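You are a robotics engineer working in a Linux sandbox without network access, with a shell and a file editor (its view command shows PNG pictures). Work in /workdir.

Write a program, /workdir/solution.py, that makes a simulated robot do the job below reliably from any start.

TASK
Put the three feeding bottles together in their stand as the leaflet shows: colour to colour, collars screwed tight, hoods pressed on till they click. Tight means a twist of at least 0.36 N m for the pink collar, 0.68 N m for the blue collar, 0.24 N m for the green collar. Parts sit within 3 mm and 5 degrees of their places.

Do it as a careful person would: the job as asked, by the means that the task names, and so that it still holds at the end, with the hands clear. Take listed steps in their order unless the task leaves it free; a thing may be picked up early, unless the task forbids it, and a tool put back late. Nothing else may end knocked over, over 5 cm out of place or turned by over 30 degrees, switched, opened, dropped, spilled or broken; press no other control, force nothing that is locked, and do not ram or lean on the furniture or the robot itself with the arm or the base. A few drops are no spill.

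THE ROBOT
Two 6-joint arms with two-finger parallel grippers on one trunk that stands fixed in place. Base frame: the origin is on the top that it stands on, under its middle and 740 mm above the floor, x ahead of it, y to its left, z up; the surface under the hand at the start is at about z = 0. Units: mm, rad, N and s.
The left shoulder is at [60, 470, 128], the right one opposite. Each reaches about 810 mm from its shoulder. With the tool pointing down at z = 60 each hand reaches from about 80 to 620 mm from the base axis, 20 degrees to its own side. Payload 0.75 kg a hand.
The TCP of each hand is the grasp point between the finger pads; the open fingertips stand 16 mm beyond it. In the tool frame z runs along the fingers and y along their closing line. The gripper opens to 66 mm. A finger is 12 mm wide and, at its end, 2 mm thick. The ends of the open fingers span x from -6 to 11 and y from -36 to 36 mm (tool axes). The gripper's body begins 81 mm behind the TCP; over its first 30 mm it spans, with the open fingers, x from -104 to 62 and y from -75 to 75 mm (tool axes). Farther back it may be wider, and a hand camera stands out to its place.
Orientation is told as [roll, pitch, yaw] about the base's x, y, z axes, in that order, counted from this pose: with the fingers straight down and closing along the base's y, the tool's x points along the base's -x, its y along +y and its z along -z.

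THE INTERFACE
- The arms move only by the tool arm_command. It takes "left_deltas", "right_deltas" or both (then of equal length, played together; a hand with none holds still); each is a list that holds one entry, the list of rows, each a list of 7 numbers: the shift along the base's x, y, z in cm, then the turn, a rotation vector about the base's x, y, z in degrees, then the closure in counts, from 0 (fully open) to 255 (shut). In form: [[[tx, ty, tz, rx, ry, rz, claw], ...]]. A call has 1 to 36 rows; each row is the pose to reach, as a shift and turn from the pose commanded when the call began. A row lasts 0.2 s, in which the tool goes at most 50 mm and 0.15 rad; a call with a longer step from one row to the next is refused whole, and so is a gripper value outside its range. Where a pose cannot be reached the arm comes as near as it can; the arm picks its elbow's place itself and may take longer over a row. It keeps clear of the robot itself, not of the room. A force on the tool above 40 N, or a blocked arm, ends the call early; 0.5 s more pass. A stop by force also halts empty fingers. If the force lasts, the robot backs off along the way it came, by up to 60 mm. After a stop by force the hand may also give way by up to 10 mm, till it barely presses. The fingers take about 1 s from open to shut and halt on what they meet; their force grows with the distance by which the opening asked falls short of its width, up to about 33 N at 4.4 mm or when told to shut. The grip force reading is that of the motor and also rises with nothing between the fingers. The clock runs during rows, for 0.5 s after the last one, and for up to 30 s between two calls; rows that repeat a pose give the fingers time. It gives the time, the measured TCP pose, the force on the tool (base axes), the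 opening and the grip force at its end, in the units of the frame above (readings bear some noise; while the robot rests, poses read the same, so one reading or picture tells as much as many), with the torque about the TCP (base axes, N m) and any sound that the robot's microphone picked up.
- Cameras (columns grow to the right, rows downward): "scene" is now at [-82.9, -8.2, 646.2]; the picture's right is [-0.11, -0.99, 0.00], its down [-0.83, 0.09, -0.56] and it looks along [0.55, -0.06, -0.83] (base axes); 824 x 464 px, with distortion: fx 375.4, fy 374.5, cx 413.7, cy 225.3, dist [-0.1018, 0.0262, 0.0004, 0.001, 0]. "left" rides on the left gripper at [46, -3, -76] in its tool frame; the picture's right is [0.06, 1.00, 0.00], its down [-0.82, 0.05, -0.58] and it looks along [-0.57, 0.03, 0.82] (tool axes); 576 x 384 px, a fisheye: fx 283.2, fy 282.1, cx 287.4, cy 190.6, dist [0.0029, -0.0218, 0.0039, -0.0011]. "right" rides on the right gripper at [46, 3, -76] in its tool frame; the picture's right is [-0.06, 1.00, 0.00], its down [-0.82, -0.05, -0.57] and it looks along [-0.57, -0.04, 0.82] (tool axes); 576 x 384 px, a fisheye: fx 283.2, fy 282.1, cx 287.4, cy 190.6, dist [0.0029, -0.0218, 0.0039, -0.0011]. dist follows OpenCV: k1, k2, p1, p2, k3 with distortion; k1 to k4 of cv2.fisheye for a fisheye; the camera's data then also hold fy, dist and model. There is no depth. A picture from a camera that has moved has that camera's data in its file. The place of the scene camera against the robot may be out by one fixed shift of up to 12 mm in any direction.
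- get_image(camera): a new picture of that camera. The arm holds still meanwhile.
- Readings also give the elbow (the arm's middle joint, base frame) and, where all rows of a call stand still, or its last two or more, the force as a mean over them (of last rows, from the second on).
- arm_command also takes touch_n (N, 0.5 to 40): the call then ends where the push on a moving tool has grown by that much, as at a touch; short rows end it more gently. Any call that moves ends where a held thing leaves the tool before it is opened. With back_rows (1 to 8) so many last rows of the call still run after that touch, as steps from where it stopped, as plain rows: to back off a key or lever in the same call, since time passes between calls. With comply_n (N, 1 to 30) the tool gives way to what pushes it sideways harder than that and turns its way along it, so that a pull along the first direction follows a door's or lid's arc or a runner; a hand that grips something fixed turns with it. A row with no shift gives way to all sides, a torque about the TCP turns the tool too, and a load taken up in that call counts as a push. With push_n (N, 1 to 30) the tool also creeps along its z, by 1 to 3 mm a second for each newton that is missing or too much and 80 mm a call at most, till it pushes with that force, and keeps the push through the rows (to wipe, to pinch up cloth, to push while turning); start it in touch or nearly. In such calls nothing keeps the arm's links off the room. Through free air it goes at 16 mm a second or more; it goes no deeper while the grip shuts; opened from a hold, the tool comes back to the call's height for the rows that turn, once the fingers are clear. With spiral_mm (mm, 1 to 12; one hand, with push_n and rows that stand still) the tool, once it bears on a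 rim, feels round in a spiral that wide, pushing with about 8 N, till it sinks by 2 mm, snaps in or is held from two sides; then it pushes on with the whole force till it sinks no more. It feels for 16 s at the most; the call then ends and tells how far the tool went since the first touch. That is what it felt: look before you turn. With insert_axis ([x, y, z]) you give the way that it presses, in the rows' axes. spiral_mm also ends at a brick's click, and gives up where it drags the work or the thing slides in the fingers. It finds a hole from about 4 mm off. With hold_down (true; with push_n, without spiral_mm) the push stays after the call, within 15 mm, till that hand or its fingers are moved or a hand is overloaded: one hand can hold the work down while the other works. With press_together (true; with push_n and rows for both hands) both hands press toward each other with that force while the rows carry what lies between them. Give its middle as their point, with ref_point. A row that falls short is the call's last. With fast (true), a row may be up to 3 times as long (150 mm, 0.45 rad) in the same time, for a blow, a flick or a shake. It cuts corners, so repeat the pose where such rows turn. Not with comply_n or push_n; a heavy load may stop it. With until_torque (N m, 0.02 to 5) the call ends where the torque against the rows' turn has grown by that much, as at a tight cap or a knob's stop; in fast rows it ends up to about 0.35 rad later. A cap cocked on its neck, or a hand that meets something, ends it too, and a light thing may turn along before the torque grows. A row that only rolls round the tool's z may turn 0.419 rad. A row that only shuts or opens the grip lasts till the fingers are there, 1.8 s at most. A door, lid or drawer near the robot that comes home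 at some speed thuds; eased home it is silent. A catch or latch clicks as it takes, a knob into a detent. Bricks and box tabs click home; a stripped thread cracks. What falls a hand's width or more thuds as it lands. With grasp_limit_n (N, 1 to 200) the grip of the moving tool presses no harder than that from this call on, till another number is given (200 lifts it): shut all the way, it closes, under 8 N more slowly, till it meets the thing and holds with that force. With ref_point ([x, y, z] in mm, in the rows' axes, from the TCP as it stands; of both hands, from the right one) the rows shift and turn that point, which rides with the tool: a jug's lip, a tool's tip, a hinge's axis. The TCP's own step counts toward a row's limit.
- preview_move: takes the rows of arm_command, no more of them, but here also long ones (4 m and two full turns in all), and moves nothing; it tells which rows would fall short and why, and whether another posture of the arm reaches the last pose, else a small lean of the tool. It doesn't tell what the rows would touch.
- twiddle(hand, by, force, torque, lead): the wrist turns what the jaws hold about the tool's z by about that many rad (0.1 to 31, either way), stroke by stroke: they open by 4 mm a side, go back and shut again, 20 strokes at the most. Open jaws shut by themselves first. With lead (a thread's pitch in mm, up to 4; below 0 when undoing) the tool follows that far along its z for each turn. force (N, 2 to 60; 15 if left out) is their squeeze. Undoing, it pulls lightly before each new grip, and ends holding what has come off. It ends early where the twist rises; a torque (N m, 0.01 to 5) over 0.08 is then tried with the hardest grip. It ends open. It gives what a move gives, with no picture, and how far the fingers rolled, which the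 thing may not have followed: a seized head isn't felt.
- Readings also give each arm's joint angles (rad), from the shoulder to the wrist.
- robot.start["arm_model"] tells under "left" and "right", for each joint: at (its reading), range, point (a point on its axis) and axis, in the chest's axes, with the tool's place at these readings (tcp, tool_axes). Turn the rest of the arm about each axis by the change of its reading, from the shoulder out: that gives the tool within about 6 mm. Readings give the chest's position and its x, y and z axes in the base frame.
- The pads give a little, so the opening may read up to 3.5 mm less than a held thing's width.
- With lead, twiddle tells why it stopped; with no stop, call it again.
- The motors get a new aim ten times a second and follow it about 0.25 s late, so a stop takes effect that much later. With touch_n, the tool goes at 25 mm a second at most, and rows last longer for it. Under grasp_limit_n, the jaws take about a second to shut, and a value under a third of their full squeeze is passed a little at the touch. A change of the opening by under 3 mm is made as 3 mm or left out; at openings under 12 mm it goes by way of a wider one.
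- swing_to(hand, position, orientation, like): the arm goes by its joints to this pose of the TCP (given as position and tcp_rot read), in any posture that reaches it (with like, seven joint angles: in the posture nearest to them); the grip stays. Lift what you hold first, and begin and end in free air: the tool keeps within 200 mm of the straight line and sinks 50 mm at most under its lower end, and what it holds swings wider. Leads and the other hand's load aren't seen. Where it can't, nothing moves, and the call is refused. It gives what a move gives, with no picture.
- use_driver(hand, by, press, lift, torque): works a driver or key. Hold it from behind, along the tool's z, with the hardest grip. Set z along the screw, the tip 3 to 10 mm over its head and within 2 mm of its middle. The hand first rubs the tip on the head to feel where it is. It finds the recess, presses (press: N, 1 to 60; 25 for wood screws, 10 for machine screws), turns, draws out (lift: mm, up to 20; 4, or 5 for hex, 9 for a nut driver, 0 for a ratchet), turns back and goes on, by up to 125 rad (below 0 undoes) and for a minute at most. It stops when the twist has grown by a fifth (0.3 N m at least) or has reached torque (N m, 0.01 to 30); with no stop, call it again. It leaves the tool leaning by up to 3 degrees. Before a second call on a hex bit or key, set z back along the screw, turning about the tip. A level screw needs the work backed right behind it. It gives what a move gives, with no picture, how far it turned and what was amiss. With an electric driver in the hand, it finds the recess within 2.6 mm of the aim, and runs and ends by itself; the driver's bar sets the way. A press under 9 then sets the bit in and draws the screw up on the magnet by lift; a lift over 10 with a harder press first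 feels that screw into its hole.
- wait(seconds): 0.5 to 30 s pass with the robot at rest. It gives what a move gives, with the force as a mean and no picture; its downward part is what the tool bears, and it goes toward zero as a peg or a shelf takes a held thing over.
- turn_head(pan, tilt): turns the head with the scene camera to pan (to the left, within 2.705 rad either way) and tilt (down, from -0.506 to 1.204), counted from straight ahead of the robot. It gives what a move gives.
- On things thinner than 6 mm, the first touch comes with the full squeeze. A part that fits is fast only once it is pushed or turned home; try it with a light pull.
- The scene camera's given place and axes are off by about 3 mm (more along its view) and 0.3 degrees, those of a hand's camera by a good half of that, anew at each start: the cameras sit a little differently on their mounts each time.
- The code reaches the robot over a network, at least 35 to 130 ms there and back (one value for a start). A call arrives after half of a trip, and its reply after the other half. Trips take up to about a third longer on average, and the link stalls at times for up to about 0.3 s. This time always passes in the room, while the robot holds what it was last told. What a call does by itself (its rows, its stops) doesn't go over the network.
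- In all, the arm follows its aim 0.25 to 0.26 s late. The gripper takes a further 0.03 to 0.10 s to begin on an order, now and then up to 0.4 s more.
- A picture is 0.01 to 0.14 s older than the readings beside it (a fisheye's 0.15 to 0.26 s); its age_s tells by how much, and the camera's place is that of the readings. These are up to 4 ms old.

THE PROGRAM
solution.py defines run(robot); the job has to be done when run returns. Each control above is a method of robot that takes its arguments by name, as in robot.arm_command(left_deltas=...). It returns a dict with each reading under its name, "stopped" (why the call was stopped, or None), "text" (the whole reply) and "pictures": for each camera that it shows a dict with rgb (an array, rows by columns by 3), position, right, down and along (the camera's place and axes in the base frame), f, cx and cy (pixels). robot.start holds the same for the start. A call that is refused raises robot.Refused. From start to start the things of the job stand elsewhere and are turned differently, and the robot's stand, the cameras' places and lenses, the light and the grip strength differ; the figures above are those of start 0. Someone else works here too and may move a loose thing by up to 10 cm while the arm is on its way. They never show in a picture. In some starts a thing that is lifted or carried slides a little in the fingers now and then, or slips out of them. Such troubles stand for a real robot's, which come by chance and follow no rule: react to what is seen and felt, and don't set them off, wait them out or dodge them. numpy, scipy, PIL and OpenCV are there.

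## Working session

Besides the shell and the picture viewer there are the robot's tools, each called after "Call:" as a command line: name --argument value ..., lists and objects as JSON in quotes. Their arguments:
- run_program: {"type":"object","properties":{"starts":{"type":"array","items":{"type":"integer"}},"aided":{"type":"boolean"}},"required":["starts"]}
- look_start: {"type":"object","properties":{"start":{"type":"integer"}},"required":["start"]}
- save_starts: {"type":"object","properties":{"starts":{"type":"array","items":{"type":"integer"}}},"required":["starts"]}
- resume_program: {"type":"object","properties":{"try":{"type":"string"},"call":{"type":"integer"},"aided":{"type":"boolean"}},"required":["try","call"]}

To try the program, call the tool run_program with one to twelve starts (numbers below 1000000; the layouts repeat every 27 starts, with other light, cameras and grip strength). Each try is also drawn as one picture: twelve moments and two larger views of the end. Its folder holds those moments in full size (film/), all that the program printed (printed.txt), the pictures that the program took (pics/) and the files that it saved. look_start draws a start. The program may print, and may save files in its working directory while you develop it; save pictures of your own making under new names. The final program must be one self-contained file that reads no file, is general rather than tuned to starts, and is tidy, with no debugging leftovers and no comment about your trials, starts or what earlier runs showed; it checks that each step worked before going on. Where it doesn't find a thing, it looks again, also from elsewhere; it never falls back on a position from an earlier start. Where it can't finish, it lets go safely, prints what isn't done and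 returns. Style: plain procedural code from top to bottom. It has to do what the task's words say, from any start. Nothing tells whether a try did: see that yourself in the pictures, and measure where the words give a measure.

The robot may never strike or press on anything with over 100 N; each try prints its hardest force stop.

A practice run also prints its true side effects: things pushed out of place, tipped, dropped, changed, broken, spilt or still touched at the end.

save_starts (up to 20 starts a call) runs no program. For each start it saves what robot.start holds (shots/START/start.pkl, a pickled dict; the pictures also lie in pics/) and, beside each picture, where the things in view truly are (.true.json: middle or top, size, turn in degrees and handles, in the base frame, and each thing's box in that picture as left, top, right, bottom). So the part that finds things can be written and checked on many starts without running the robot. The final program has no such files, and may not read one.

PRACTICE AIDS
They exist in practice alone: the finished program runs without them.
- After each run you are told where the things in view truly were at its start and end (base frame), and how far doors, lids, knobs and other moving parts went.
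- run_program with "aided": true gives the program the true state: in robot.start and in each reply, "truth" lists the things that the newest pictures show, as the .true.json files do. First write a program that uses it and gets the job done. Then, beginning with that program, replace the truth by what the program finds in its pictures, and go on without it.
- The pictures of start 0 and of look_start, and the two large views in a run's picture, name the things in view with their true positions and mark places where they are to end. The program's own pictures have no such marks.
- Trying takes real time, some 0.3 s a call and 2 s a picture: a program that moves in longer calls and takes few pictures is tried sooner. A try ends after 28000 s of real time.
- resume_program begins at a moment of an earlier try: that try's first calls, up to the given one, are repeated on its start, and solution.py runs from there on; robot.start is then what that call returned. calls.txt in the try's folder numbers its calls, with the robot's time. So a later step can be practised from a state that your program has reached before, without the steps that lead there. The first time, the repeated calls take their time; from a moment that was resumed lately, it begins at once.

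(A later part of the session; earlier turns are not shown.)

```bash
cd /workdir; ls; wc -l src/*.py; cat src/p1_geom.py
```

```text
__pycache__
cal.pkl
cal.py
calib.pkl
camlib.py
dev.py
errfit.py
exp.py
exp1.py
kin.py
last.sh
layouts.txt
lib.py
mkcal.py
pics
poses.pkl
prof.py
runs
shots
show.py
smoke.py
solution.py
src
st1.pkl
st2.pkl
st3.pkl
start0
study.py
t1.py
t10.py
t11.py
t12.py
t13.py
t2.py
t3.py
t4.py
t5.py
t6.py
t7.py
t8.py
t9.py
tv.py
v
vis.py
  173 src/p1_geom.py
  161 src/p2_motion.py
  373 src/p3_see.py
  227 src/p4_find.py
  934 total
"""Assembles three feeding bottles in their stand: bottles, teats, collars, hoods."""
from functools import lru_cache
from itertools import product

import cv2
import numpy as np
from scipy.spatial.transform import Rotation

cv2.setNumThreads(1)

# ---------------------------------------------------------------- geometry

UP = np.array([0.0, 0.0, 1.0])
LEVEL = np.eye(3)
FINGERS_DOWN = np.diag([-1.0, 1.0, -1.0])
HANDS = ("left", "right")
OTHER = {"left": "right", "right": "left"}


def unit(v):
    return v / (np.linalg.norm(v, axis=-1, keepdims=True) + 1e-12)


def about(axis, angle):
    """Rotation matrices about a coordinate axis, for any array of angles."""
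    m = np.zeros(np.shape(angle) + (3, 3))
    i, j = (axis + 1) % 3, (axis + 2) % 3
    m[..., axis, axis] = 1
    m[..., i, i] = m[..., j, j] = np.cos(angle)
    m[..., j, i] = np.sin(angle)
    m[..., i, j] = -np.sin(angle)
    return m


def turn(vector):
    return cv2.Rodrigues(np.asarray(vector, float))[0]


def turn_vector(matrix):
    return Rotation.from_matrix(matrix).as_rotvec()


def frame_of(axis):
    """The smallest rotation that takes the vertical to this axis."""
    if axis[2] < -0.9999:
        return np.diag([1.0, -1.0, -1.0])
    k = np.array([[0, 0, axis[0]], [0, 0, axis[1]], [-axis[0], -axis[1], 0]])
    return np.eye(3) + k + k @ k / (1 + axis[2])


def lean_of(axis):
    return np.degrees(np.arccos(np.clip(axis[2], -1, 1)))


def tool_axes(heading, tilt):
    """Tool axes with the fingers leaning by tilt from straight down toward a heading (degrees)."""
    return about(2, np.radians(heading)) @ about(1, -np.radians(tilt)) @ FINGERS_DOWN


def combinations(*values):
    return [v.ravel() for v in np.meshgrid(*values, indexing="ij")]


# ---------------------------------------------------------------- the arms

UPPER_ARM, ELBOW_OFFSET, FOREARM, WRIST_TO_TCP = 305.85, 0.19596, 300.0, 199.8
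JOINT_LOW = np.array([-2.6, -1.5, 0.5, -2.6, 0.22, -2.75])
JOINT_HIGH = np.array([2.6, 1.1, 2.8, 2.6, 2.02, 2.75])


def arm_model(hand, error=np.zeros(18)):
    """An arm with errors of its joints (0:6), its foot (6:12) and its camera mount (12:18)."""
    side = 1.0 if hand == "left" else -1.0
    return {"sense": -side, "offset": error[:6], "foot": turn(error[9:12]),
            "shoulder": np.array([60.0, 470.0 * side, 128.0]) + error[6:9],
            "camera_shift": error[12:15], "camera_turn": turn(error[15:18])}


AS_READ = {hand: arm_model(hand) for hand in HANDS}
ARM = dict(AS_READ)


def forward(arm, joints):
    """TCP, tool axes, elbow and wrist for any array of joint readings."""
    q = np.moveaxis(joints + arm["offset"], -1, 0)
    waist = arm["foot"] @ about(2, arm["sense"] * q[0])
    elbow = arm["shoulder"] + (waist @ about(1, q[1] + ELBOW_OFFSET))[..., 2] * UPPER_ARM
    fore = waist @ about(1, q[1] + q[2])
    wrist = elbow + fore[..., 2] * FOREARM
    axes = fore @ about(2, arm["sense"] * q[3]) @ about(1, q[4]) @ about(2, arm["sense"] * q[5])
    return wrist + axes[..., 2] * WRIST_TO_TCP, axes, elbow, wrist


def inverse(arm, tcp, axes):
    """Joint readings for any array of poses; out of reach, the arm is stretched toward them."""
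    w = (tcp - axes[..., 2] * WRIST_TO_TCP - arm["shoulder"]) @ arm["foot"]
    d = np.clip(np.linalg.norm(w, axis=-1), 50, UPPER_ARM + FOREARM - 0.01)
    waist = np.arctan2(w[..., 1], w[..., 0])
    slope = np.arctan2(np.hypot(w[..., 0], w[..., 1]), w[..., 2])
    upper = slope - np.arccos((UPPER_ARM ** 2 + d * d - FOREARM ** 2) / (2 * UPPER_ARM * d))
    fore = slope + np.arccos((FOREARM ** 2 + d * d - UPPER_ARM ** 2) / (2 * FOREARM * d))
    m = np.swapaxes(arm["foot"] @ about(2, waist) @ about(1, fore), -1, -2) @ axes
    q = [arm["sense"] * waist, upper - ELBOW_OFFSET, fore - upper + ELBOW_OFFSET,
         arm["sense"] * np.arctan2(m[..., 1, 2], m[..., 0, 2]),
         np.arccos(np.clip(m[..., 2, 2], -1, 1)),
         arm["sense"] * np.arctan2(m[..., 2, 1], -m[..., 2, 0])]
    return np.stack(q, -1) - arm["offset"]


def joint_room(joints):
    """How far the nearest joint is from the end of the range that is used (rad)."""
    return np.minimum(joints - JOINT_LOW, JOINT_HIGH - joints).min(-1)


def jacobian(arm, joints):
    tcp, axes, elbow, wrist = forward(arm, joints)
    pivots = np.array([arm["shoulder"]] * 2 + [elbow] + [wrist] * 3)
    steps = forward(arm, joints + 1e-5 * np.eye(6))[1] @ axes.T
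    spins = np.stack([steps[:, 2, 1], steps[:, 0, 2], steps[:, 1, 0]], 1) / 1e-5
    return np.vstack([np.cross(spins, tcp - pivots).T, spins.T])


# ---------------------------------------------------------------- room to move

# Balls (x, y, z, radius) that cover the hand in tool axes; a finger's y counts from its pad.
FINGER_BALLS = np.array([
    [3.5, 0.5, 12, 4.5], [3, 2, 3, 6.5], [3, 4, -8, 8.5], [-3, 7, -21, 8.5], [10, 7, -21, 8.5],
    [-6, 11, -36, 11], [14, 11, -36, 11], [-7, 14, -53, 13], [16, 14, -53, 13], [3, 14, -68, 17]])
BODY_BALLS = np.array([
    [0, -56, -95, 23], [0, -28, -95, 23], [0, 0, -95, 23], [0, 28, -95, 23], [0, 56, -95, 23],
    [47, 0, -85, 17], [-82, 0, -105, 32], [-42, 0, -118, 24], [0, 0, -130, 36],
    [0, 0, -167, 40], [0, 0, -200, 36]])
FOREARM_BALLS = np.array([[0.87, 32], [0.73, 34], [0.59, 32], [0.45, 30], [0.31, 34], [0.17, 44], [0, 52]])
UPPER_ARM_BALLS = np.array([[0.85, 42], [0.7, 34], [0.56, 32], [0.42, 32], [0.28, 36], [0.1, 60]])
ON_FINGERS = 2 * len(FINGER_BALLS)


def arm_balls(hand, joints, opening, load=np.zeros((0, 4))):
    """Centres and radii of the balls that cover the fingers, the hand, the links and a load."""
    arm = ARM[hand]
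    finger = FINGER_BALLS + [0, opening / 2, 0, 0]
    local = np.vstack([finger, finger * [1, -1, 1, 1], load, BODY_BALLS])
    tcp, axes, elbow, wrist = forward(arm, joints)
    elbow, wrist = elbow[..., None, :], wrist[..., None, :]
    centres = [tcp[..., None, :] + local[:, :3] @ np.swapaxes(axes, -1, -2),
               elbow + FOREARM_BALLS[:, :1] * (wrist - elbow),
               arm["shoulder"] + UPPER_ARM_BALLS[:, :1] * (elbow - arm["shoulder"])]
    radii = [local[:, 3], FOREARM_BALLS[:, 1], UPPER_ARM_BALLS[:, 1]]
    return np.concatenate(centres, -2), np.concatenate(radii)


def cylinder_distances(points, cylinders):
    """Distances from points to cylinders given as rows of centre, axis, radius, half length."""
    centre, axis = cylinders[:, :3], cylinders[:, 3:6]
    flat = points.reshape(-1, 3)
    along = flat @ axis.T - np.sum(centre * axis, 1)
    square = np.sum(flat ** 2, 1)[:, None] - 2 * flat @ centre.T + np.sum(centre ** 2, 1)
    a = np.sqrt(np.maximum(square - along ** 2, 0)) - cylinders[:, 6]
    b = np.abs(along) - cylinders[:, 7]
    d = np.where((a > 0) & (b > 0), np.sqrt(a * a + b * b), np.maximum(a, b))
    return d.reshape(points.shape[:-1] + (len(cylinders),))


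def box_distances(points, box):
    centre, axes, half = box
    d = np.abs((points - centre) @ axes) - half
    return np.linalg.norm(np.maximum(d, 0), axis=-1) + np.minimum(d.max(-1), 0)


def ball_gaps(centres, radii, others, other_radii):
    """The least gap between each set of balls and one other set."""
    square = np.sum(centres ** 2, -1)[..., None] - 2 * centres @ others.T + np.sum(others ** 2, 1)
    return (np.sqrt(np.maximum(square, 0)) - radii[:, None] - other_radii).min((-1, -2))
```

```bash
cd /workdir; cat src/p2_motion.py
```

```text
# ---------------------------------------------------------------- moving the arms

STIFFNESS = np.array([43, 265, 227, 10.5, 37, 10.4]) * 1000     # N mm per rad
READING = {}    # the newest readings
COMMAND = {}    # per hand: the joints last commanded
CLAW = {}       # per hand: the closure last commanded
SLIDING = {}    # per hand: the way each joint last moved
TRIM = {}       # per hand: the fine correction in force


def read_pose(hand):
    axes = Rotation.from_euler("xyz", READING[hand + "_tcp_rot"]).as_matrix() @ FINGERS_DOWN
    return np.array(READING[hand + "_position"], float), axes


def joints_at(hand, tcp, axes):
    """The joint readings, sharpened by a pose read with them."""
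    q = np.delete(np.array(READING[hand + "_joint angles"], float), 2)
    p, r = forward(AS_READ[hand], q)[:2]
    weight = np.array([0.01, 0.01, 0.01, 1, 1, 1])
    j = jacobian(AS_READ[hand], q) * weight[:, None]
    miss = np.concatenate([tcp - p, turn_vector(axes @ r.T)]) * weight
    return q + np.linalg.solve(j.T @ j + np.eye(6), j.T @ miss)


def joints_now(hand):
    return joints_at(hand, *read_pose(hand))


def pose_now(hand):
    return forward(ARM[hand], joints_now(hand))[:2]


def opening_now(hand):
    return READING[hand + "_width"]


def claw_for(opening):
    return float(np.clip((66 - opening) / 0.26, 0, 255))


def joint_lag(hand, joints):
    """By how much the soft joints sag, and half the band within which friction holds them."""
    tcp, _, _, wrist = forward(AS_READ[hand], joints)
    reach = np.linalg.norm(((tcp + wrist) / 2 - AS_READ[hand]["shoulder"])[..., :2], axis=-1)
    load = ((reach - 100) / 520)[..., None]
    sag = np.array([0, 0, -0.012, 0, -0.002, 0]) + load * [0, -0.022, 0, 0, 0, 0]
    return sag, np.array([0.0045, 0, 0.006, 0.004, 0.004, 0.005]) + load * [0, 0.0143, 0, 0, 0, 0]


def with_lead(hand, path, force=None):
    """Joint commands under which the arm follows a path, and presses with a force if given."""
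    sag, band = joint_lag(hand, path)
    commands, last = path + sag + TRIM[hand], joints_now(hand)
    for i, q in enumerate(path):
        moves = np.abs(q - last) > 0.0015
        SLIDING[hand] = np.where(moves, np.sign(q - last), SLIDING[hand])
        last = np.where(moves, q, last)
        commands[i] += SLIDING[hand] * band[i]
        if force is not None:
            commands[i] += np.broadcast_to(force, (len(path), 3))[i] @ jacobian(ARM[hand], q)[:3] / STIFFNESS
    return commands


def step_sizes(hand, path, shift, swing):
    """The steps of a joint path, in units of the given shift (mm) or swing (rad) of the tool."""
    tcp, axes = forward(AS_READ[hand], path)[:2]
    cosine = (np.sum(axes[1:] * axes[:-1], (1, 2)) - 1) / 2
    return np.max([np.linalg.norm(np.diff(tcp, axis=0), axis=1) / shift,
                   np.arccos(np.clip(cosine, -1, 1)) / swing,
                   np.abs(np.diff(path, axis=0)).max(1) / (1.6 * swing)], 0)


def resample(rows, places):
    return np.stack([np.interp(places, np.arange(len(rows)), c) for c in rows.T], 1)


def paced(hand, corners, shift=42, swing=0.13):
    """Rows along a joint path, at most this shift and swing apart and gentle at both ends."""
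    fine = resample(np.array(corners), np.linspace(0, len(corners) - 1, 12 * len(corners) - 11))
    gone = np.concatenate([[0], np.cumsum(step_sizes(hand, fine, shift, swing) + 1e-9)])
    n = int(gone[-1] + 2.3)
    pace = np.minimum(1, np.minimum(0.5 * np.arange(1, n + 1), 0.36 * np.arange(n, 0, -1)))
    return resample(fine, np.interp(np.cumsum(pace) / pace.sum() * gone[-1], gone, np.arange(len(fine))))


def drive(robot, commands, rest=1, claws=None, **options):
    """Plays joint commands on one hand or both; gives the reason if they were stopped."""
    n = max(len(c) for c in commands.values()) + rest
    paths = {h: resample(np.vstack([COMMAND[h], c]), np.arange(n + 1)) for h, c in commands.items()}
    parts = np.max([step_sizes(h, p, 47, 0.142) for h, p in paths.items()], 0).astype(int) + 1
    places = np.concatenate([i + np.arange(1, k + 1) / k for i, k in enumerate(parts)])
    READING["heard"] = ""
    for chunk in np.array_split(places, (len(places) + 35) // 36):
        rows, heard = {}, READING["heard"]
        for hand, path in paths.items():
            tcp, axes = forward(AS_READ[hand], np.vstack([COMMAND[hand], resample(path, chunk)]))[:2]
            claw = [CLAW[hand] if claws is None else claws[min(int(np.ceil(c)), len(claws)) - 1] for c in chunk]
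            rows[hand + "_deltas"] = [np.column_stack([
                (tcp[1:] - tcp[0]) / 10, np.degrees(turn_vector(axes[1:] @ axes[0].T)), claw]).tolist()]
            COMMAND[hand], CLAW[hand] = resample(path, chunk[-1:])[0], claw[-1]
        READING.update(robot.arm_command(**rows, **options))
        READING["heard"] = heard + str(READING["heard"] or "")
        if READING["stopped"]:
            for hand in paths:
                COMMAND[hand] = joints_now(hand)
            return READING["stopped"]
    return None


def line_to(hand, tcp, axes, step=8):
    """The joints along a straight line from the hand's pose to the given one."""
    p, r = pose_now(hand)
    swing = turn_vector(axes @ r.T)
    n = int(max(np.linalg.norm(tcp - p) / step, np.linalg.norm(swing) / 0.05)) + 1
    t = np.arange(n + 1)[:, None] / n
    return inverse(ARM[hand], p + t * (tcp - p), Rotation.from_rotvec(t * swing).as_matrix() @ r)


def glide(robot, hand, tcp, axes, step=16, rest=1, force=None, **options):
    """Moves the hand straight to a pose."""
    path = paced(hand, line_to(hand, tcp, axes), step)
    return drive(robot, {hand: with_lead(hand, path, force)}, rest, **options)


def settle(robot, hand, point, target, within=0.7, tries=3):
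    """Brings a point that rides with the tool to a target, mainly by the light wrist joints."""
    for attempt in range(tries + 1):
        q = joints_now(hand)
        tcp, axes = forward(ARM[hand], q)[:2]
        miss = target - tcp - axes @ point
        if attempt == tries or (np.linalg.norm(miss[:2]) < within and abs(miss[2]) < 2 * within):
            return miss
        j = jacobian(ARM[hand], q)
        j = j[:3] + np.cross(j[3:].T, axes @ point).T
        freedom = np.array([0.5 if np.linalg.norm(miss[:2]) > 3 else 0, 0, 0.6, 1, 1, 0])
        j = j * freedom
        change = freedom * (j.T @ np.linalg.solve(j @ j.T + 400 * np.eye(3), np.clip(miss, -8, 8)))
        change *= np.abs(change) > 0.001
        way = np.where(change != 0, np.sign(change), SLIDING[hand])
        command = COMMAND[hand] + change + 0.85 * (way - SLIDING[hand]) * joint_lag(hand, q)[1]
        SLIDING[hand] = way
        TRIM[hand] = TRIM[hand] + change
        drive(robot, {hand: command[None]})


def set_grip(robot, hand, claw, limit=200):
    CLAW[hand] = claw
    return drive(robot, {hand: COMMAND[hand][None]}, grasp_limit_n=limit)


def wake(robot):
    """Gives both arms a known command, a little above where they are."""
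    READING.update(robot.start)
    for hand in HANDS:
        tcp = read_pose(hand)[0] + 10 * UP
        READING.update(robot.swing_to(hand=hand, position=tcp.tolist(), orientation=[0, 0, 0]))
        COMMAND[hand] = inverse(AS_READ[hand], tcp, FINGERS_DOWN)
        CLAW[hand], SLIDING[hand], TRIM[hand] = 0, np.zeros(6), np.zeros(6)
```

```bash
cd /workdir; cat src/p3_see.py
```

```text
# ---------------------------------------------------------------- shapes

COLOURS = ("pink", "blue", "green")
MAT_TOP, PLATE_TOP = 8.0, 18.0

# Cross-sections: radius and height above the foot, anticlockwise.
PROFILES = {kind: np.array(points, float) for kind, points in {
    "ring": [(28, 0), (32, 0), (32.1, 22), (28, 22)],
    "bottle": [(0, 0), (26.5, 0), (26.8, 8), (25.6, 42), (27, 77), (27, 94), (20.3, 107), (20.3, 125), (0, 125)],
    "teat": [(0, 0), (14, 0), (17, 4), (17, 6), (20, 6), (20.2, 9), (14.6, 9), (14.6, 21.3), (12.2, 27),
             (7.9, 31), (5.2, 33.3), (5.6, 40), (4.7, 44), (2.4, 46), (0, 46)],
    "collar": [(22, 0), (27.3, 0), (27.5, 16), (24, 16), (23.7, 22.7), (15.7, 23), (15.7, 17), (22, 17)],
    "hood": [(0, 0), (26.8, 0), (27, 27.5), (20.2, 46), (12.5, 48.5), (0, 48.5)]}.items()}
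HEIGHT = {kind: p[:, 1].max() for kind, p in PROFILES.items()}
RADIUS = {kind: p[:, 0].max() for kind, p in PROFILES.items()}
BAND = (77.0, 94.0)     # the only coloured stretch of a bottle

THINGS = []     # each: kind, colour, foot, axis, and the ring that it is seated over, if any
ROOM = {}       # the mat, the leaflet and the cloth


def middle_of(thing):
    return thing["foot"] + thing["axis"] * HEIGHT[thing["kind"]] / 2


def name_of(thing):
    return thing["colour"] + " " + thing["kind"]


def lowest_point(kind, axis):
    """Height of the lowest point of a thing above its foot."""
    radius, height = PROFILES[kind].T
    return np.min(height * axis[2] - radius * np.hypot(axis[0], axis[1]))


def hull_points(thing):
    angles = np.arange(12) * np.pi / 6
    local = np.concatenate([np.column_stack([r * np.cos(angles), r * np.sin(angles), np.full(12, z)])
                            for r, z in PROFILES[thing["kind"]] if r > 0])
    return local @ frame_of(thing["axis"]).T + thing["foot"]


@lru_cache(None)
def section_image(kind):
    image = np.zeros((600, 160), np.uint8)
    cv2.fillPoly(image, [np.round((PROFILES[kind] + [0, 2]) * 4).astype(np.int32)], 1)
    return cv2.erode(image, np.ones((3, 3), np.uint8)).astype(bool)


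def inside(kind, points):
    radius = np.minimum(np.hypot(points[..., 0], points[..., 1]) * 4 + 0.5, 159).astype(int)
    return section_image(kind)[np.clip((points[..., 2] + 2) * 4 + 0.5, 0, 599).astype(int), radius]


@lru_cache(None)
def outline(kind, elevation_step, distance_step):
    """The outline seen from an eye in the thing's xz plane: points, outward normals, which are coloured."""
    distance, elevation = np.exp(distance_step / 12), np.radians(3 * elevation_step)
    eye = distance * np.array([np.cos(elevation), 0, np.sin(elevation)]) + UP * HEIGHT[kind] / 2
    step = np.clip(distance / 130, 1.5, 4)
    corners = PROFILES[kind]
    sides = np.roll(corners, -1, 0) - corners
    normals = unit(sides[:, ::-1] * [1, -1])
    pieces = []
    for i, (r, z) in enumerate(corners):
        angle = np.linspace(0, 2 * np.pi, int(2 * np.pi * r / step), endpoint=False)
        ring = np.column_stack([np.cos(angle), np.sin(angle), 0 * angle])
        before, after = (n[0] * (ring @ eye - r) + n[1] * (eye[2] - z) > 0 for n in normals[[i - 1, i]])
        band_edge = kind == "bottle" and z in BAND
        if band_edge:
            ring, out = ring[ring @ eye - r > 0.2 * distance], np.array([0, z - np.mean(BAND)])
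        else:
            ring, out = ring[(before != after) & (sides[i - 1] @ normals[i] > 0)], normals[i - 1] + normals[i]
        pieces.append((ring * r + z * UP, np.cross(UP, ring), ring * out[0] + out[1] * UP, band_edge))
        graze = (r * normals[i, 0] - normals[i, 1] * (eye[2] - z)) / (normals[i, 0] * eye[0] + 1e-9)
        if normals[i, 0] > 0.05 and abs(graze) < 1:
            count = max(1, int(np.linalg.norm(sides[i]) / step))
            for way in (1, -1):
                u = np.array([graze, way * np.sqrt(1 - graze ** 2), 0])
                run = np.tile(u * sides[i, 0] + sides[i, 1] * UP, (count, 1))
                points = u * r + z * UP + (np.arange(count)[:, None] + 0.5) / count * run
                pieces.append((points, run, 0 * run + u * normals[i, 0] + normals[i, 1] * UP, z == BAND[0]))
    points, runs, outs = (np.concatenate([p[k] for p in pieces]) for k in range(3))
    coloured = np.concatenate([np.full(len(p[0]), p[3] or kind != "bottle") for p in pieces])
    across = unit(np.cross(eye - points, runs))
    across *= np.sign(np.sum(across * outs, 1))[:, None]
    depths = np.concatenate([np.arange(1, 70, 1.5), -np.arange(1, 70, 1.5)])[:, None]
    hidden = inside(kind, (points + 0.3 * unit(outs))[:, None] + unit(eye - points)[:, None] * depths).any(1)
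    keep = ~hidden | (coloured & (kind == "bottle"))
    return points[keep], across[keep], coloured[keep]


# ---------------------------------------------------------------- cameras

MOUNT = {}      # per hand: its camera's place and axes in the tool frame, as told
GAINS = {}      # per camera: the white balance
ERRORS = np.zeros(42)
ERRORS_OF = {"left": slice(0, 18), "right": slice(18, 36), "scene": slice(36, 42)}
ARM_SPREAD = np.concatenate([np.radians([1, 1, 1, 3, 2, 4]), [3, 3, 2], [0.009] * 3, [1.5] * 3, [0.003] * 3])
ERROR_SPREAD = np.concatenate([ARM_SPREAD, ARM_SPREAD, [6] * 3, [0.006] * 3])


def told_pose(picture):
    u, _, v = np.linalg.svd(np.array([picture["right"], picture["down"], picture["along"]], float).T)
    return np.array(picture["position"], float), u @ v


def hand_camera(hand, arm, joints):
    tcp, axes = forward(arm, joints)[:2]
    return tcp + axes @ (MOUNT[hand][0] + arm["camera_shift"]), axes @ arm["camera_turn"] @ MOUNT[hand][1]


def camera_pose(view, errors):
    """Where a picture was truly taken from, given the errors of arms and cameras."""
    camera = view["camera"]
    error = errors[ERRORS_OF[camera]]
    if camera == "scene":
        return view["told"][0] + error[:3], turn(error[3:]) @ view["told"][1]
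    return hand_camera(camera, arm_model(camera, error), view["joints"])


def project(view, points):
    x, y, z = np.moveaxis((points - view["place"]) @ view["axes"], -1, 0)
    k = view["dist"]
    if view["fisheye"]:
        r = np.hypot(x, y) + 1e-9
        angle = np.arctan2(r, z)
        a = np.minimum(angle, 1.5) ** 2
        gain = angle * (1 + a * (k[0] + a * (k[1] + a * (k[2] + a * k[3])))) / r
        flat = [x * gain, y * gain]
    else:
        x, y = x / np.maximum(z, 1), y / np.maximum(z, 1)
        a = np.minimum(x * x + y * y, 4)
        gain = 1 + a * (k[0] + a * (k[1] + a * k[4]))
        flat = [x * gain + 2 * k[2] * x * y + k[3] * (a + 2 * x * x),
                y * gain + k[2] * (a + 2 * y * y) + 2 * k[3] * x * y]
    return np.stack(flat, -1) * view["focal"] + view["centre"]


def point_at(view, pixel, height):
    """Where the ray through a pixel comes down to a height; None if it doesn't."""
    aim = pixel
    for _ in range(8):
        flat = (aim - view["centre"]) / view["focal"]
        r = np.linalg.norm(flat) + 1e-9
        ray = view["axes"] @ np.append(flat, r / np.tan(r) if view["fisheye"] else 1)
        aim = aim + pixel - project(view, view["place"] + 100 * ray)
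    if ray[2] > -0.15 or view["place"][2] < height:
        return None
    return view["place"] + ray * (height - view["place"][2]) / ray[2]


def sample(image, pixels):
    flat = pixels.reshape(-1, pixels.shape[-2], 2).astype(np.float32)
    values = cv2.remap(image, flat[..., 0], flat[..., 1], cv2.INTER_LINEAR, borderMode=cv2.BORDER_REPLICATE)
    return values.reshape(pixels.shape[:-1] + image.shape[2:]).astype(np.float32)


def colour_share(view, rgb, colour):
    """How surely these values are of a colour, from 0 to 1."""
    r, g, b = np.moveaxis(rgb * GAINS[view["camera"]], -1, 0)
    top = np.maximum(np.maximum(r, g), b) + 25
    tests = {"pink": lambda: [(r - g, 0.08, 0.22), (b - g, -0.04, 0.03)],
             "green": lambda: [(g - np.maximum(r, b), 0.04, 0.2)],
             "blue": lambda: [(b - r, 0.22, 0.42), (b - g, 0.02, 0.08)],
             "latex": lambda: [(g - b, -0.02, 0.14), (r - g, -0.06, -0.01), (r - g, 0.3, 0.2)],
             "orange": lambda: [(r - g, 0.06, 0.12), (g - b, 0.12, 0.2)]}[colour]()
    lit = np.clip((top - 40) / 25, 0, 1)
    return lit * np.prod([np.clip((v / top - none) / (full - none), 0, 1) for v, none, full in tests], 0)


def take_view(robot, camera):
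    """A new picture, with the pixels marked that the arms leave free."""
    picture = robot.get_image(camera=camera)["pictures"][camera]
    view = {"camera": camera, "rgb": cv2.GaussianBlur(np.ascontiguousarray(picture["rgb"]), (0, 0), 0.7),
            "told": told_pose(picture), "fisheye": picture["model"] == "fisheye", "dist": picture["dist"],
            "focal": np.array([picture["f"], picture["fy"]]), "centre": np.array([picture["cx"], picture["cy"]])}
    if camera in HANDS:
        axes = view["told"][1] @ MOUNT[camera][1].T
        view["joints"] = joints_at(camera, view["told"][0] - axes @ MOUNT[camera][0], axes)
    view["place"], view["axes"] = camera_pose(view, ERRORS)
    covered = np.zeros(view["rgb"].shape[:2], np.uint8)
    for hand in HANDS:
        centres, radii = arm_balls(hand, joints_now(hand), opening_now(hand))
        if hand == camera:
            centres, radii = centres[:ON_FINGERS], radii[:ON_FINGERS]
        sizes = 1.25 * view["focal"][0] * (radii + 2) / np.linalg.norm(centres - view["place"], axis=1) + 8
        for pixel, size in zip(np.clip(project(view, centres), -5000, 5000), sizes):
            cv2.circle(covered, (int(pixel[0]), int(pixel[1])), int(size), 1, -1)
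    if view["fisheye"]:
        rows, columns = np.indices(covered.shape)
        covered |= np.hypot(columns - view["centre"][0], rows - view["centre"][1]) > 230
    view["free"] = cv2.dilate(covered & (view["rgb"].max(2) < 48), np.ones((7, 7), np.uint8)) == 0
    view["free"][:3], view["free"][-3:], view["free"][:, :3], view["free"][:, -3:] = False, False, False, False
    return view


# ---------------------------------------------------------------- fitting shapes to pictures

# Edges are sought mainly in the hue, which shading and shadows leave alone.
CONTRAST = np.array([[0.1, 1, 0.58], [0.1, -1, 0.58], [0.1, 0, -1.16]], np.float32)


def seen_outline(view, thing):
    """The part of a thing's outline that a picture can show, and how much of the whole that is."""
    frame = frame_of(thing["axis"])
    eye = (view["place"] - middle_of(thing)) @ frame
    distance = max(np.linalg.norm(eye), 45)
    frame = frame @ about(2, np.arctan2(eye[1], eye[0]))
    points, across, coloured = outline(
        thing["kind"], round(np.degrees(np.arcsin(eye[2] / distance)) / 3), round(12 * np.log(distance)))
    points, across = points @ frame.T @ thing.get("squash", LEVEL) + thing["foot"], across @ frame.T
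    pixels, beside = project(view, np.stack([points, points + 0.1 * across]))
    spots = np.clip(np.round(pixels), 0, np.array(view["free"].shape[::-1]) - 1).astype(int)
    keep = view["free"][spots[:, 1], spots[:, 0]]
    others = [t for t in THINGS if t is not thing] if keep.any() else []
    if others:
        rays, sight = unit(view["place"] - points), unit(view["place"] - middle_of(thing))
        offsets = np.array([middle_of(t) for t in others]) - middle_of(thing)
        depths = offsets @ sight
        misses = np.linalg.norm(offsets - depths[:, None] * sight, axis=1)
        for other, depth, miss in zip(others, depths, misses):
            half, alike = 20 + HEIGHT[other["kind"]] / 2, other["colour"] == thing["colour"]
            if miss < half + 20 + HEIGHT[thing["kind"]] / 2 and depth < distance and (alike or depth > -2 * half):
                steps = np.sum((middle_of(other) - points) * rays, 1)[:, None] + np.arange(-half, half, 2.5)
                local = (points[:, None] + steps[..., None] * rays[:, None] - other["foot"]) @ frame_of(other["axis"])
                keep &= ~(inside(other["kind"], local) & ((steps > 1) | (alike and other["kind"] != "bottle"))).any(1)
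    return {"points": points[keep], "across": across[keep], "coloured": coloured[keep], "pixels": pixels[keep],
            "normals": unit(beside - pixels)[keep], "scale": 10 * np.linalg.norm(beside - pixels, axis=1)[keep],
            "share": np.sum(keep & coloured) / max(coloured.sum(), 25)}


def find_edges(view, thing, line, reach):
    """For each outline point: how far outward the picture's edge lies (px), and how clear it is."""
    reach = np.clip(reach * np.median(line["scale"]), 1.8, 22)
    t = np.arange(-reach - 2.5, reach + 2.6, 0.5)
    rgb = sample(view["rgb"], line["pixels"][:, None] + t[:, None] * line["normals"][:, None])
    share = np.maximum(colour_share(view, rgb, thing["colour"]), np.clip((rgb.min(2) - 215) / 50, 0, 0.45))
    change = (rgb[:, 5:-3] - rgb[:, 3:-5]) @ CONTRAST
    change[~line["coloured"], :, 0] *= 4
    slope = np.linalg.norm(change, axis=2)
    drop = np.where(line["coloured"][:, None], np.clip(share[:, :-8] - share[:, 8:], 0, 1), 0.35)
    t = t[4:-4]
    peak = (slope[:, 1:-1] >= slope[:, :-2]) & (slope[:, 1:-1] > slope[:, 2:])
    merit = peak * (drop * np.sqrt(np.minimum(slope, 30)) * np.exp(-0.5 * (t / reach) ** 2))[:, 1:-1]
    i, j = np.arange(len(slope)), merit.argmax(1) + 1
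    a, b, c = slope[i, j - 1], slope[i, j], slope[i, j + 1]
    clarity = drop[i, j] * np.minimum(b / 6, 1) * (merit.max(1) > 0)
    offsets = t[j] + 0.25 * (a - c) / np.minimum(a - 2 * b + c, -1e-6)
    return np.where(clarity > 0.15, offsets, 0), np.where(clarity > 0.15, np.minimum(1.5 * clarity, 1), 0)


def support(things, views):
    """Which share of the things' visible outline the pictures bear out, and how many outlines' worth they show."""
    scores, weights = [0.0], [1e-9]
    for view in views:
        for thing in things:
            line = seen_outline(view, thing)
            if line["share"] > 0.12:
                offsets, clarity = find_edges(view, thing, line, 2)
                found = (clarity > 0) & (np.abs(offsets) < 0.7 + 0.7 * line["scale"])
                glass = ~line["coloured"]
                score = found[~glass].mean()
                scores.append(score * (0.7 + 0.4 * found[glass].mean()) if glass.any() else score)
                weights.append(line["share"] * np.clip(np.median(line["scale"]), 0.3, 1))
    return np.average(scores, weights=weights), sum(weights)


def best_shift(view, things, reach):
    """The shift in the picture (px) that lays the things' outlines best on their colours, and how well."""
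    steps = np.linspace(-reach, reach, 2 * min(int(reach / 1.5), 24) + 1)
    shifts = np.column_stack(combinations(steps, steps))[:, None]
    total, count = np.zeros(len(shifts)), 0
    for thing in things:
        line = seen_outline(view, thing)
        chosen = np.flatnonzero(line["coloured"])[::max(1, line["coloured"].sum() // 40)]
        if len(chosen) > 8:
            if thing["colour"] not in view:
                view[thing["colour"]] = (255 * colour_share(view, view["rgb"], thing["colour"])).astype(np.uint8)
            pixels, off = line["pixels"][chosen] + shifts, line["normals"][chosen] * (1.5 + reach / 24)
            total += (sample(view[thing["colour"]], pixels - off) - sample(view[thing["colour"]], pixels + off)).sum(1)
            count += 255 * len(chosen)
    best = np.argmax(total * np.exp(-0.15 * np.sum(shifts[:, 0] ** 2, 1) / reach ** 2))
    return shifts[best, 0], total[best] / max(count, 1)


def move_things(things, shift, rotation=np.eye(3), pivot=np.zeros(3)):
    for thing in things:
        thing["foot"] = pivot + rotation @ (thing["foot"] - pivot) + shift
        thing["axis"] = rotation @ thing["axis"]


def slide_to_colours(view, things, reach):
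    """Slides things level, by up to reach (mm), to where a picture shows their colours."""
    middle = np.mean([t["foot"] + t["axis"] * colour_height(t["kind"]) for t in things], 0)
    shift, merit = best_shift(view, things, reach * view["focal"][0] / np.linalg.norm(middle - view["place"]))
    point = point_at(view, project(view, middle) + shift, middle[2])
    if point is None:
        return 0.0
    move_things(things, point - middle)
    return merit


def colour_height(kind):
    return np.mean(BAND) if kind == "bottle" else 0.45 * HEIGHT[kind]


def camera_slopes(view):
    """How the world seems to shift and turn in a picture with each of the errors."""
    if "slopes" not in view:
        view["slopes"] = np.zeros((6, len(ERRORS)))
        place, axes = camera_pose(view, ERRORS)
        for i in range(len(ERRORS))[ERRORS_OF[view["camera"]]]:
            p, r = camera_pose(view, ERRORS + 1e-5 * (np.arange(len(ERRORS)) == i))
            spin = (r @ axes.T)[[2, 0, 1], [1, 2, 0]]
            view["slopes"][:, i] = -np.concatenate([p - place + np.cross(place, spin), spin]) / 1e-5
    return view["slopes"]


def robust_step(rows, misses, weights, tolerance, spread, so_far):
    """A least-squares step that heeds the prior spread and discounts misses beyond the tolerance."""
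    step = np.zeros(len(spread))
    for slack in (3, 1.5, 1, 1):
        weighted = rows.T * (weights / (1 + ((misses - rows @ step) / (slack * tolerance)) ** 2))
        step = np.linalg.solve(weighted @ rows + np.diag(spread ** -2.0), weighted @ misses - so_far / spread ** 2)
    return step


def correct_cameras(step, views):
    ERRORS[:] += step
    for hand in HANDS:
        ARM[hand] = arm_model(hand, ERRORS[ERRORS_OF[hand]].copy())
    for view in views:
        view["place"], view["axes"] = camera_pose(view, ERRORS)


def adjust(bodies, views, reaches, calibrate=False):
    """Fits rigid bodies, and if asked the arms' errors, to the edges in the pictures.

    A body is its things, the spread of its shift (mm) and turn (degrees), and the axes of that spread.
    """
    spread = np.concatenate([np.array(body[1]) * np.repeat([1, np.pi / 180], 3) for body in bodies])
    so_far = np.zeros(len(spread))
    if calibrate:
        spread, so_far = np.append(spread, ERROR_SPREAD), np.append(so_far, ERRORS)
    for reach in reaches:
        terms = []
        pivots = [np.mean([t["foot"] + t["axis"] * min(colour_height(t["kind"]), 40) for t in b[0]], 0) for b in bodies]
        for i, (things, _, axes) in enumerate(bodies):
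            for view, thing in product(views, things):
                line = seen_outline(view, thing)
                if line["share"] < 0.1:
                    continue
                offsets, clarity = find_edges(view, thing, line, reach)
                if clarity[line["coloured"]].mean() < 0.2:
                    continue
                push = line["across"] * line["scale"][:, None]
                rows = np.zeros((len(push), len(spread)))
                rows[:, 6 * i:6 * i + 6] = np.hstack([push @ axes, np.cross(line["points"] - pivots[i], push) @ axes])
                if calibrate:
                    rows[:, -len(ERRORS):] = np.hstack([push, np.cross(line["points"], push)]) @ camera_slopes(view)
                noise = 0.35 + 0.2 * line["scale"]
                terms.append((rows, offsets, clarity ** 2 / noise ** 2 * min(1, 20 / len(push)), noise * (0.7 + reach / 3)))
        if not terms:
            return
        step = robust_step(*map(np.concatenate, zip(*terms)), spread, so_far)
        so_far += step
        for i, (things, _, axes) in enumerate(bodies):
            move_things(things, axes @ step[6 * i:6 * i + 3], turn(axes @ step[6 * i + 3:6 * i + 6]), pivots[i])
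        if calibrate:
            correct_cameras(step[-len(ERRORS):], views)
```

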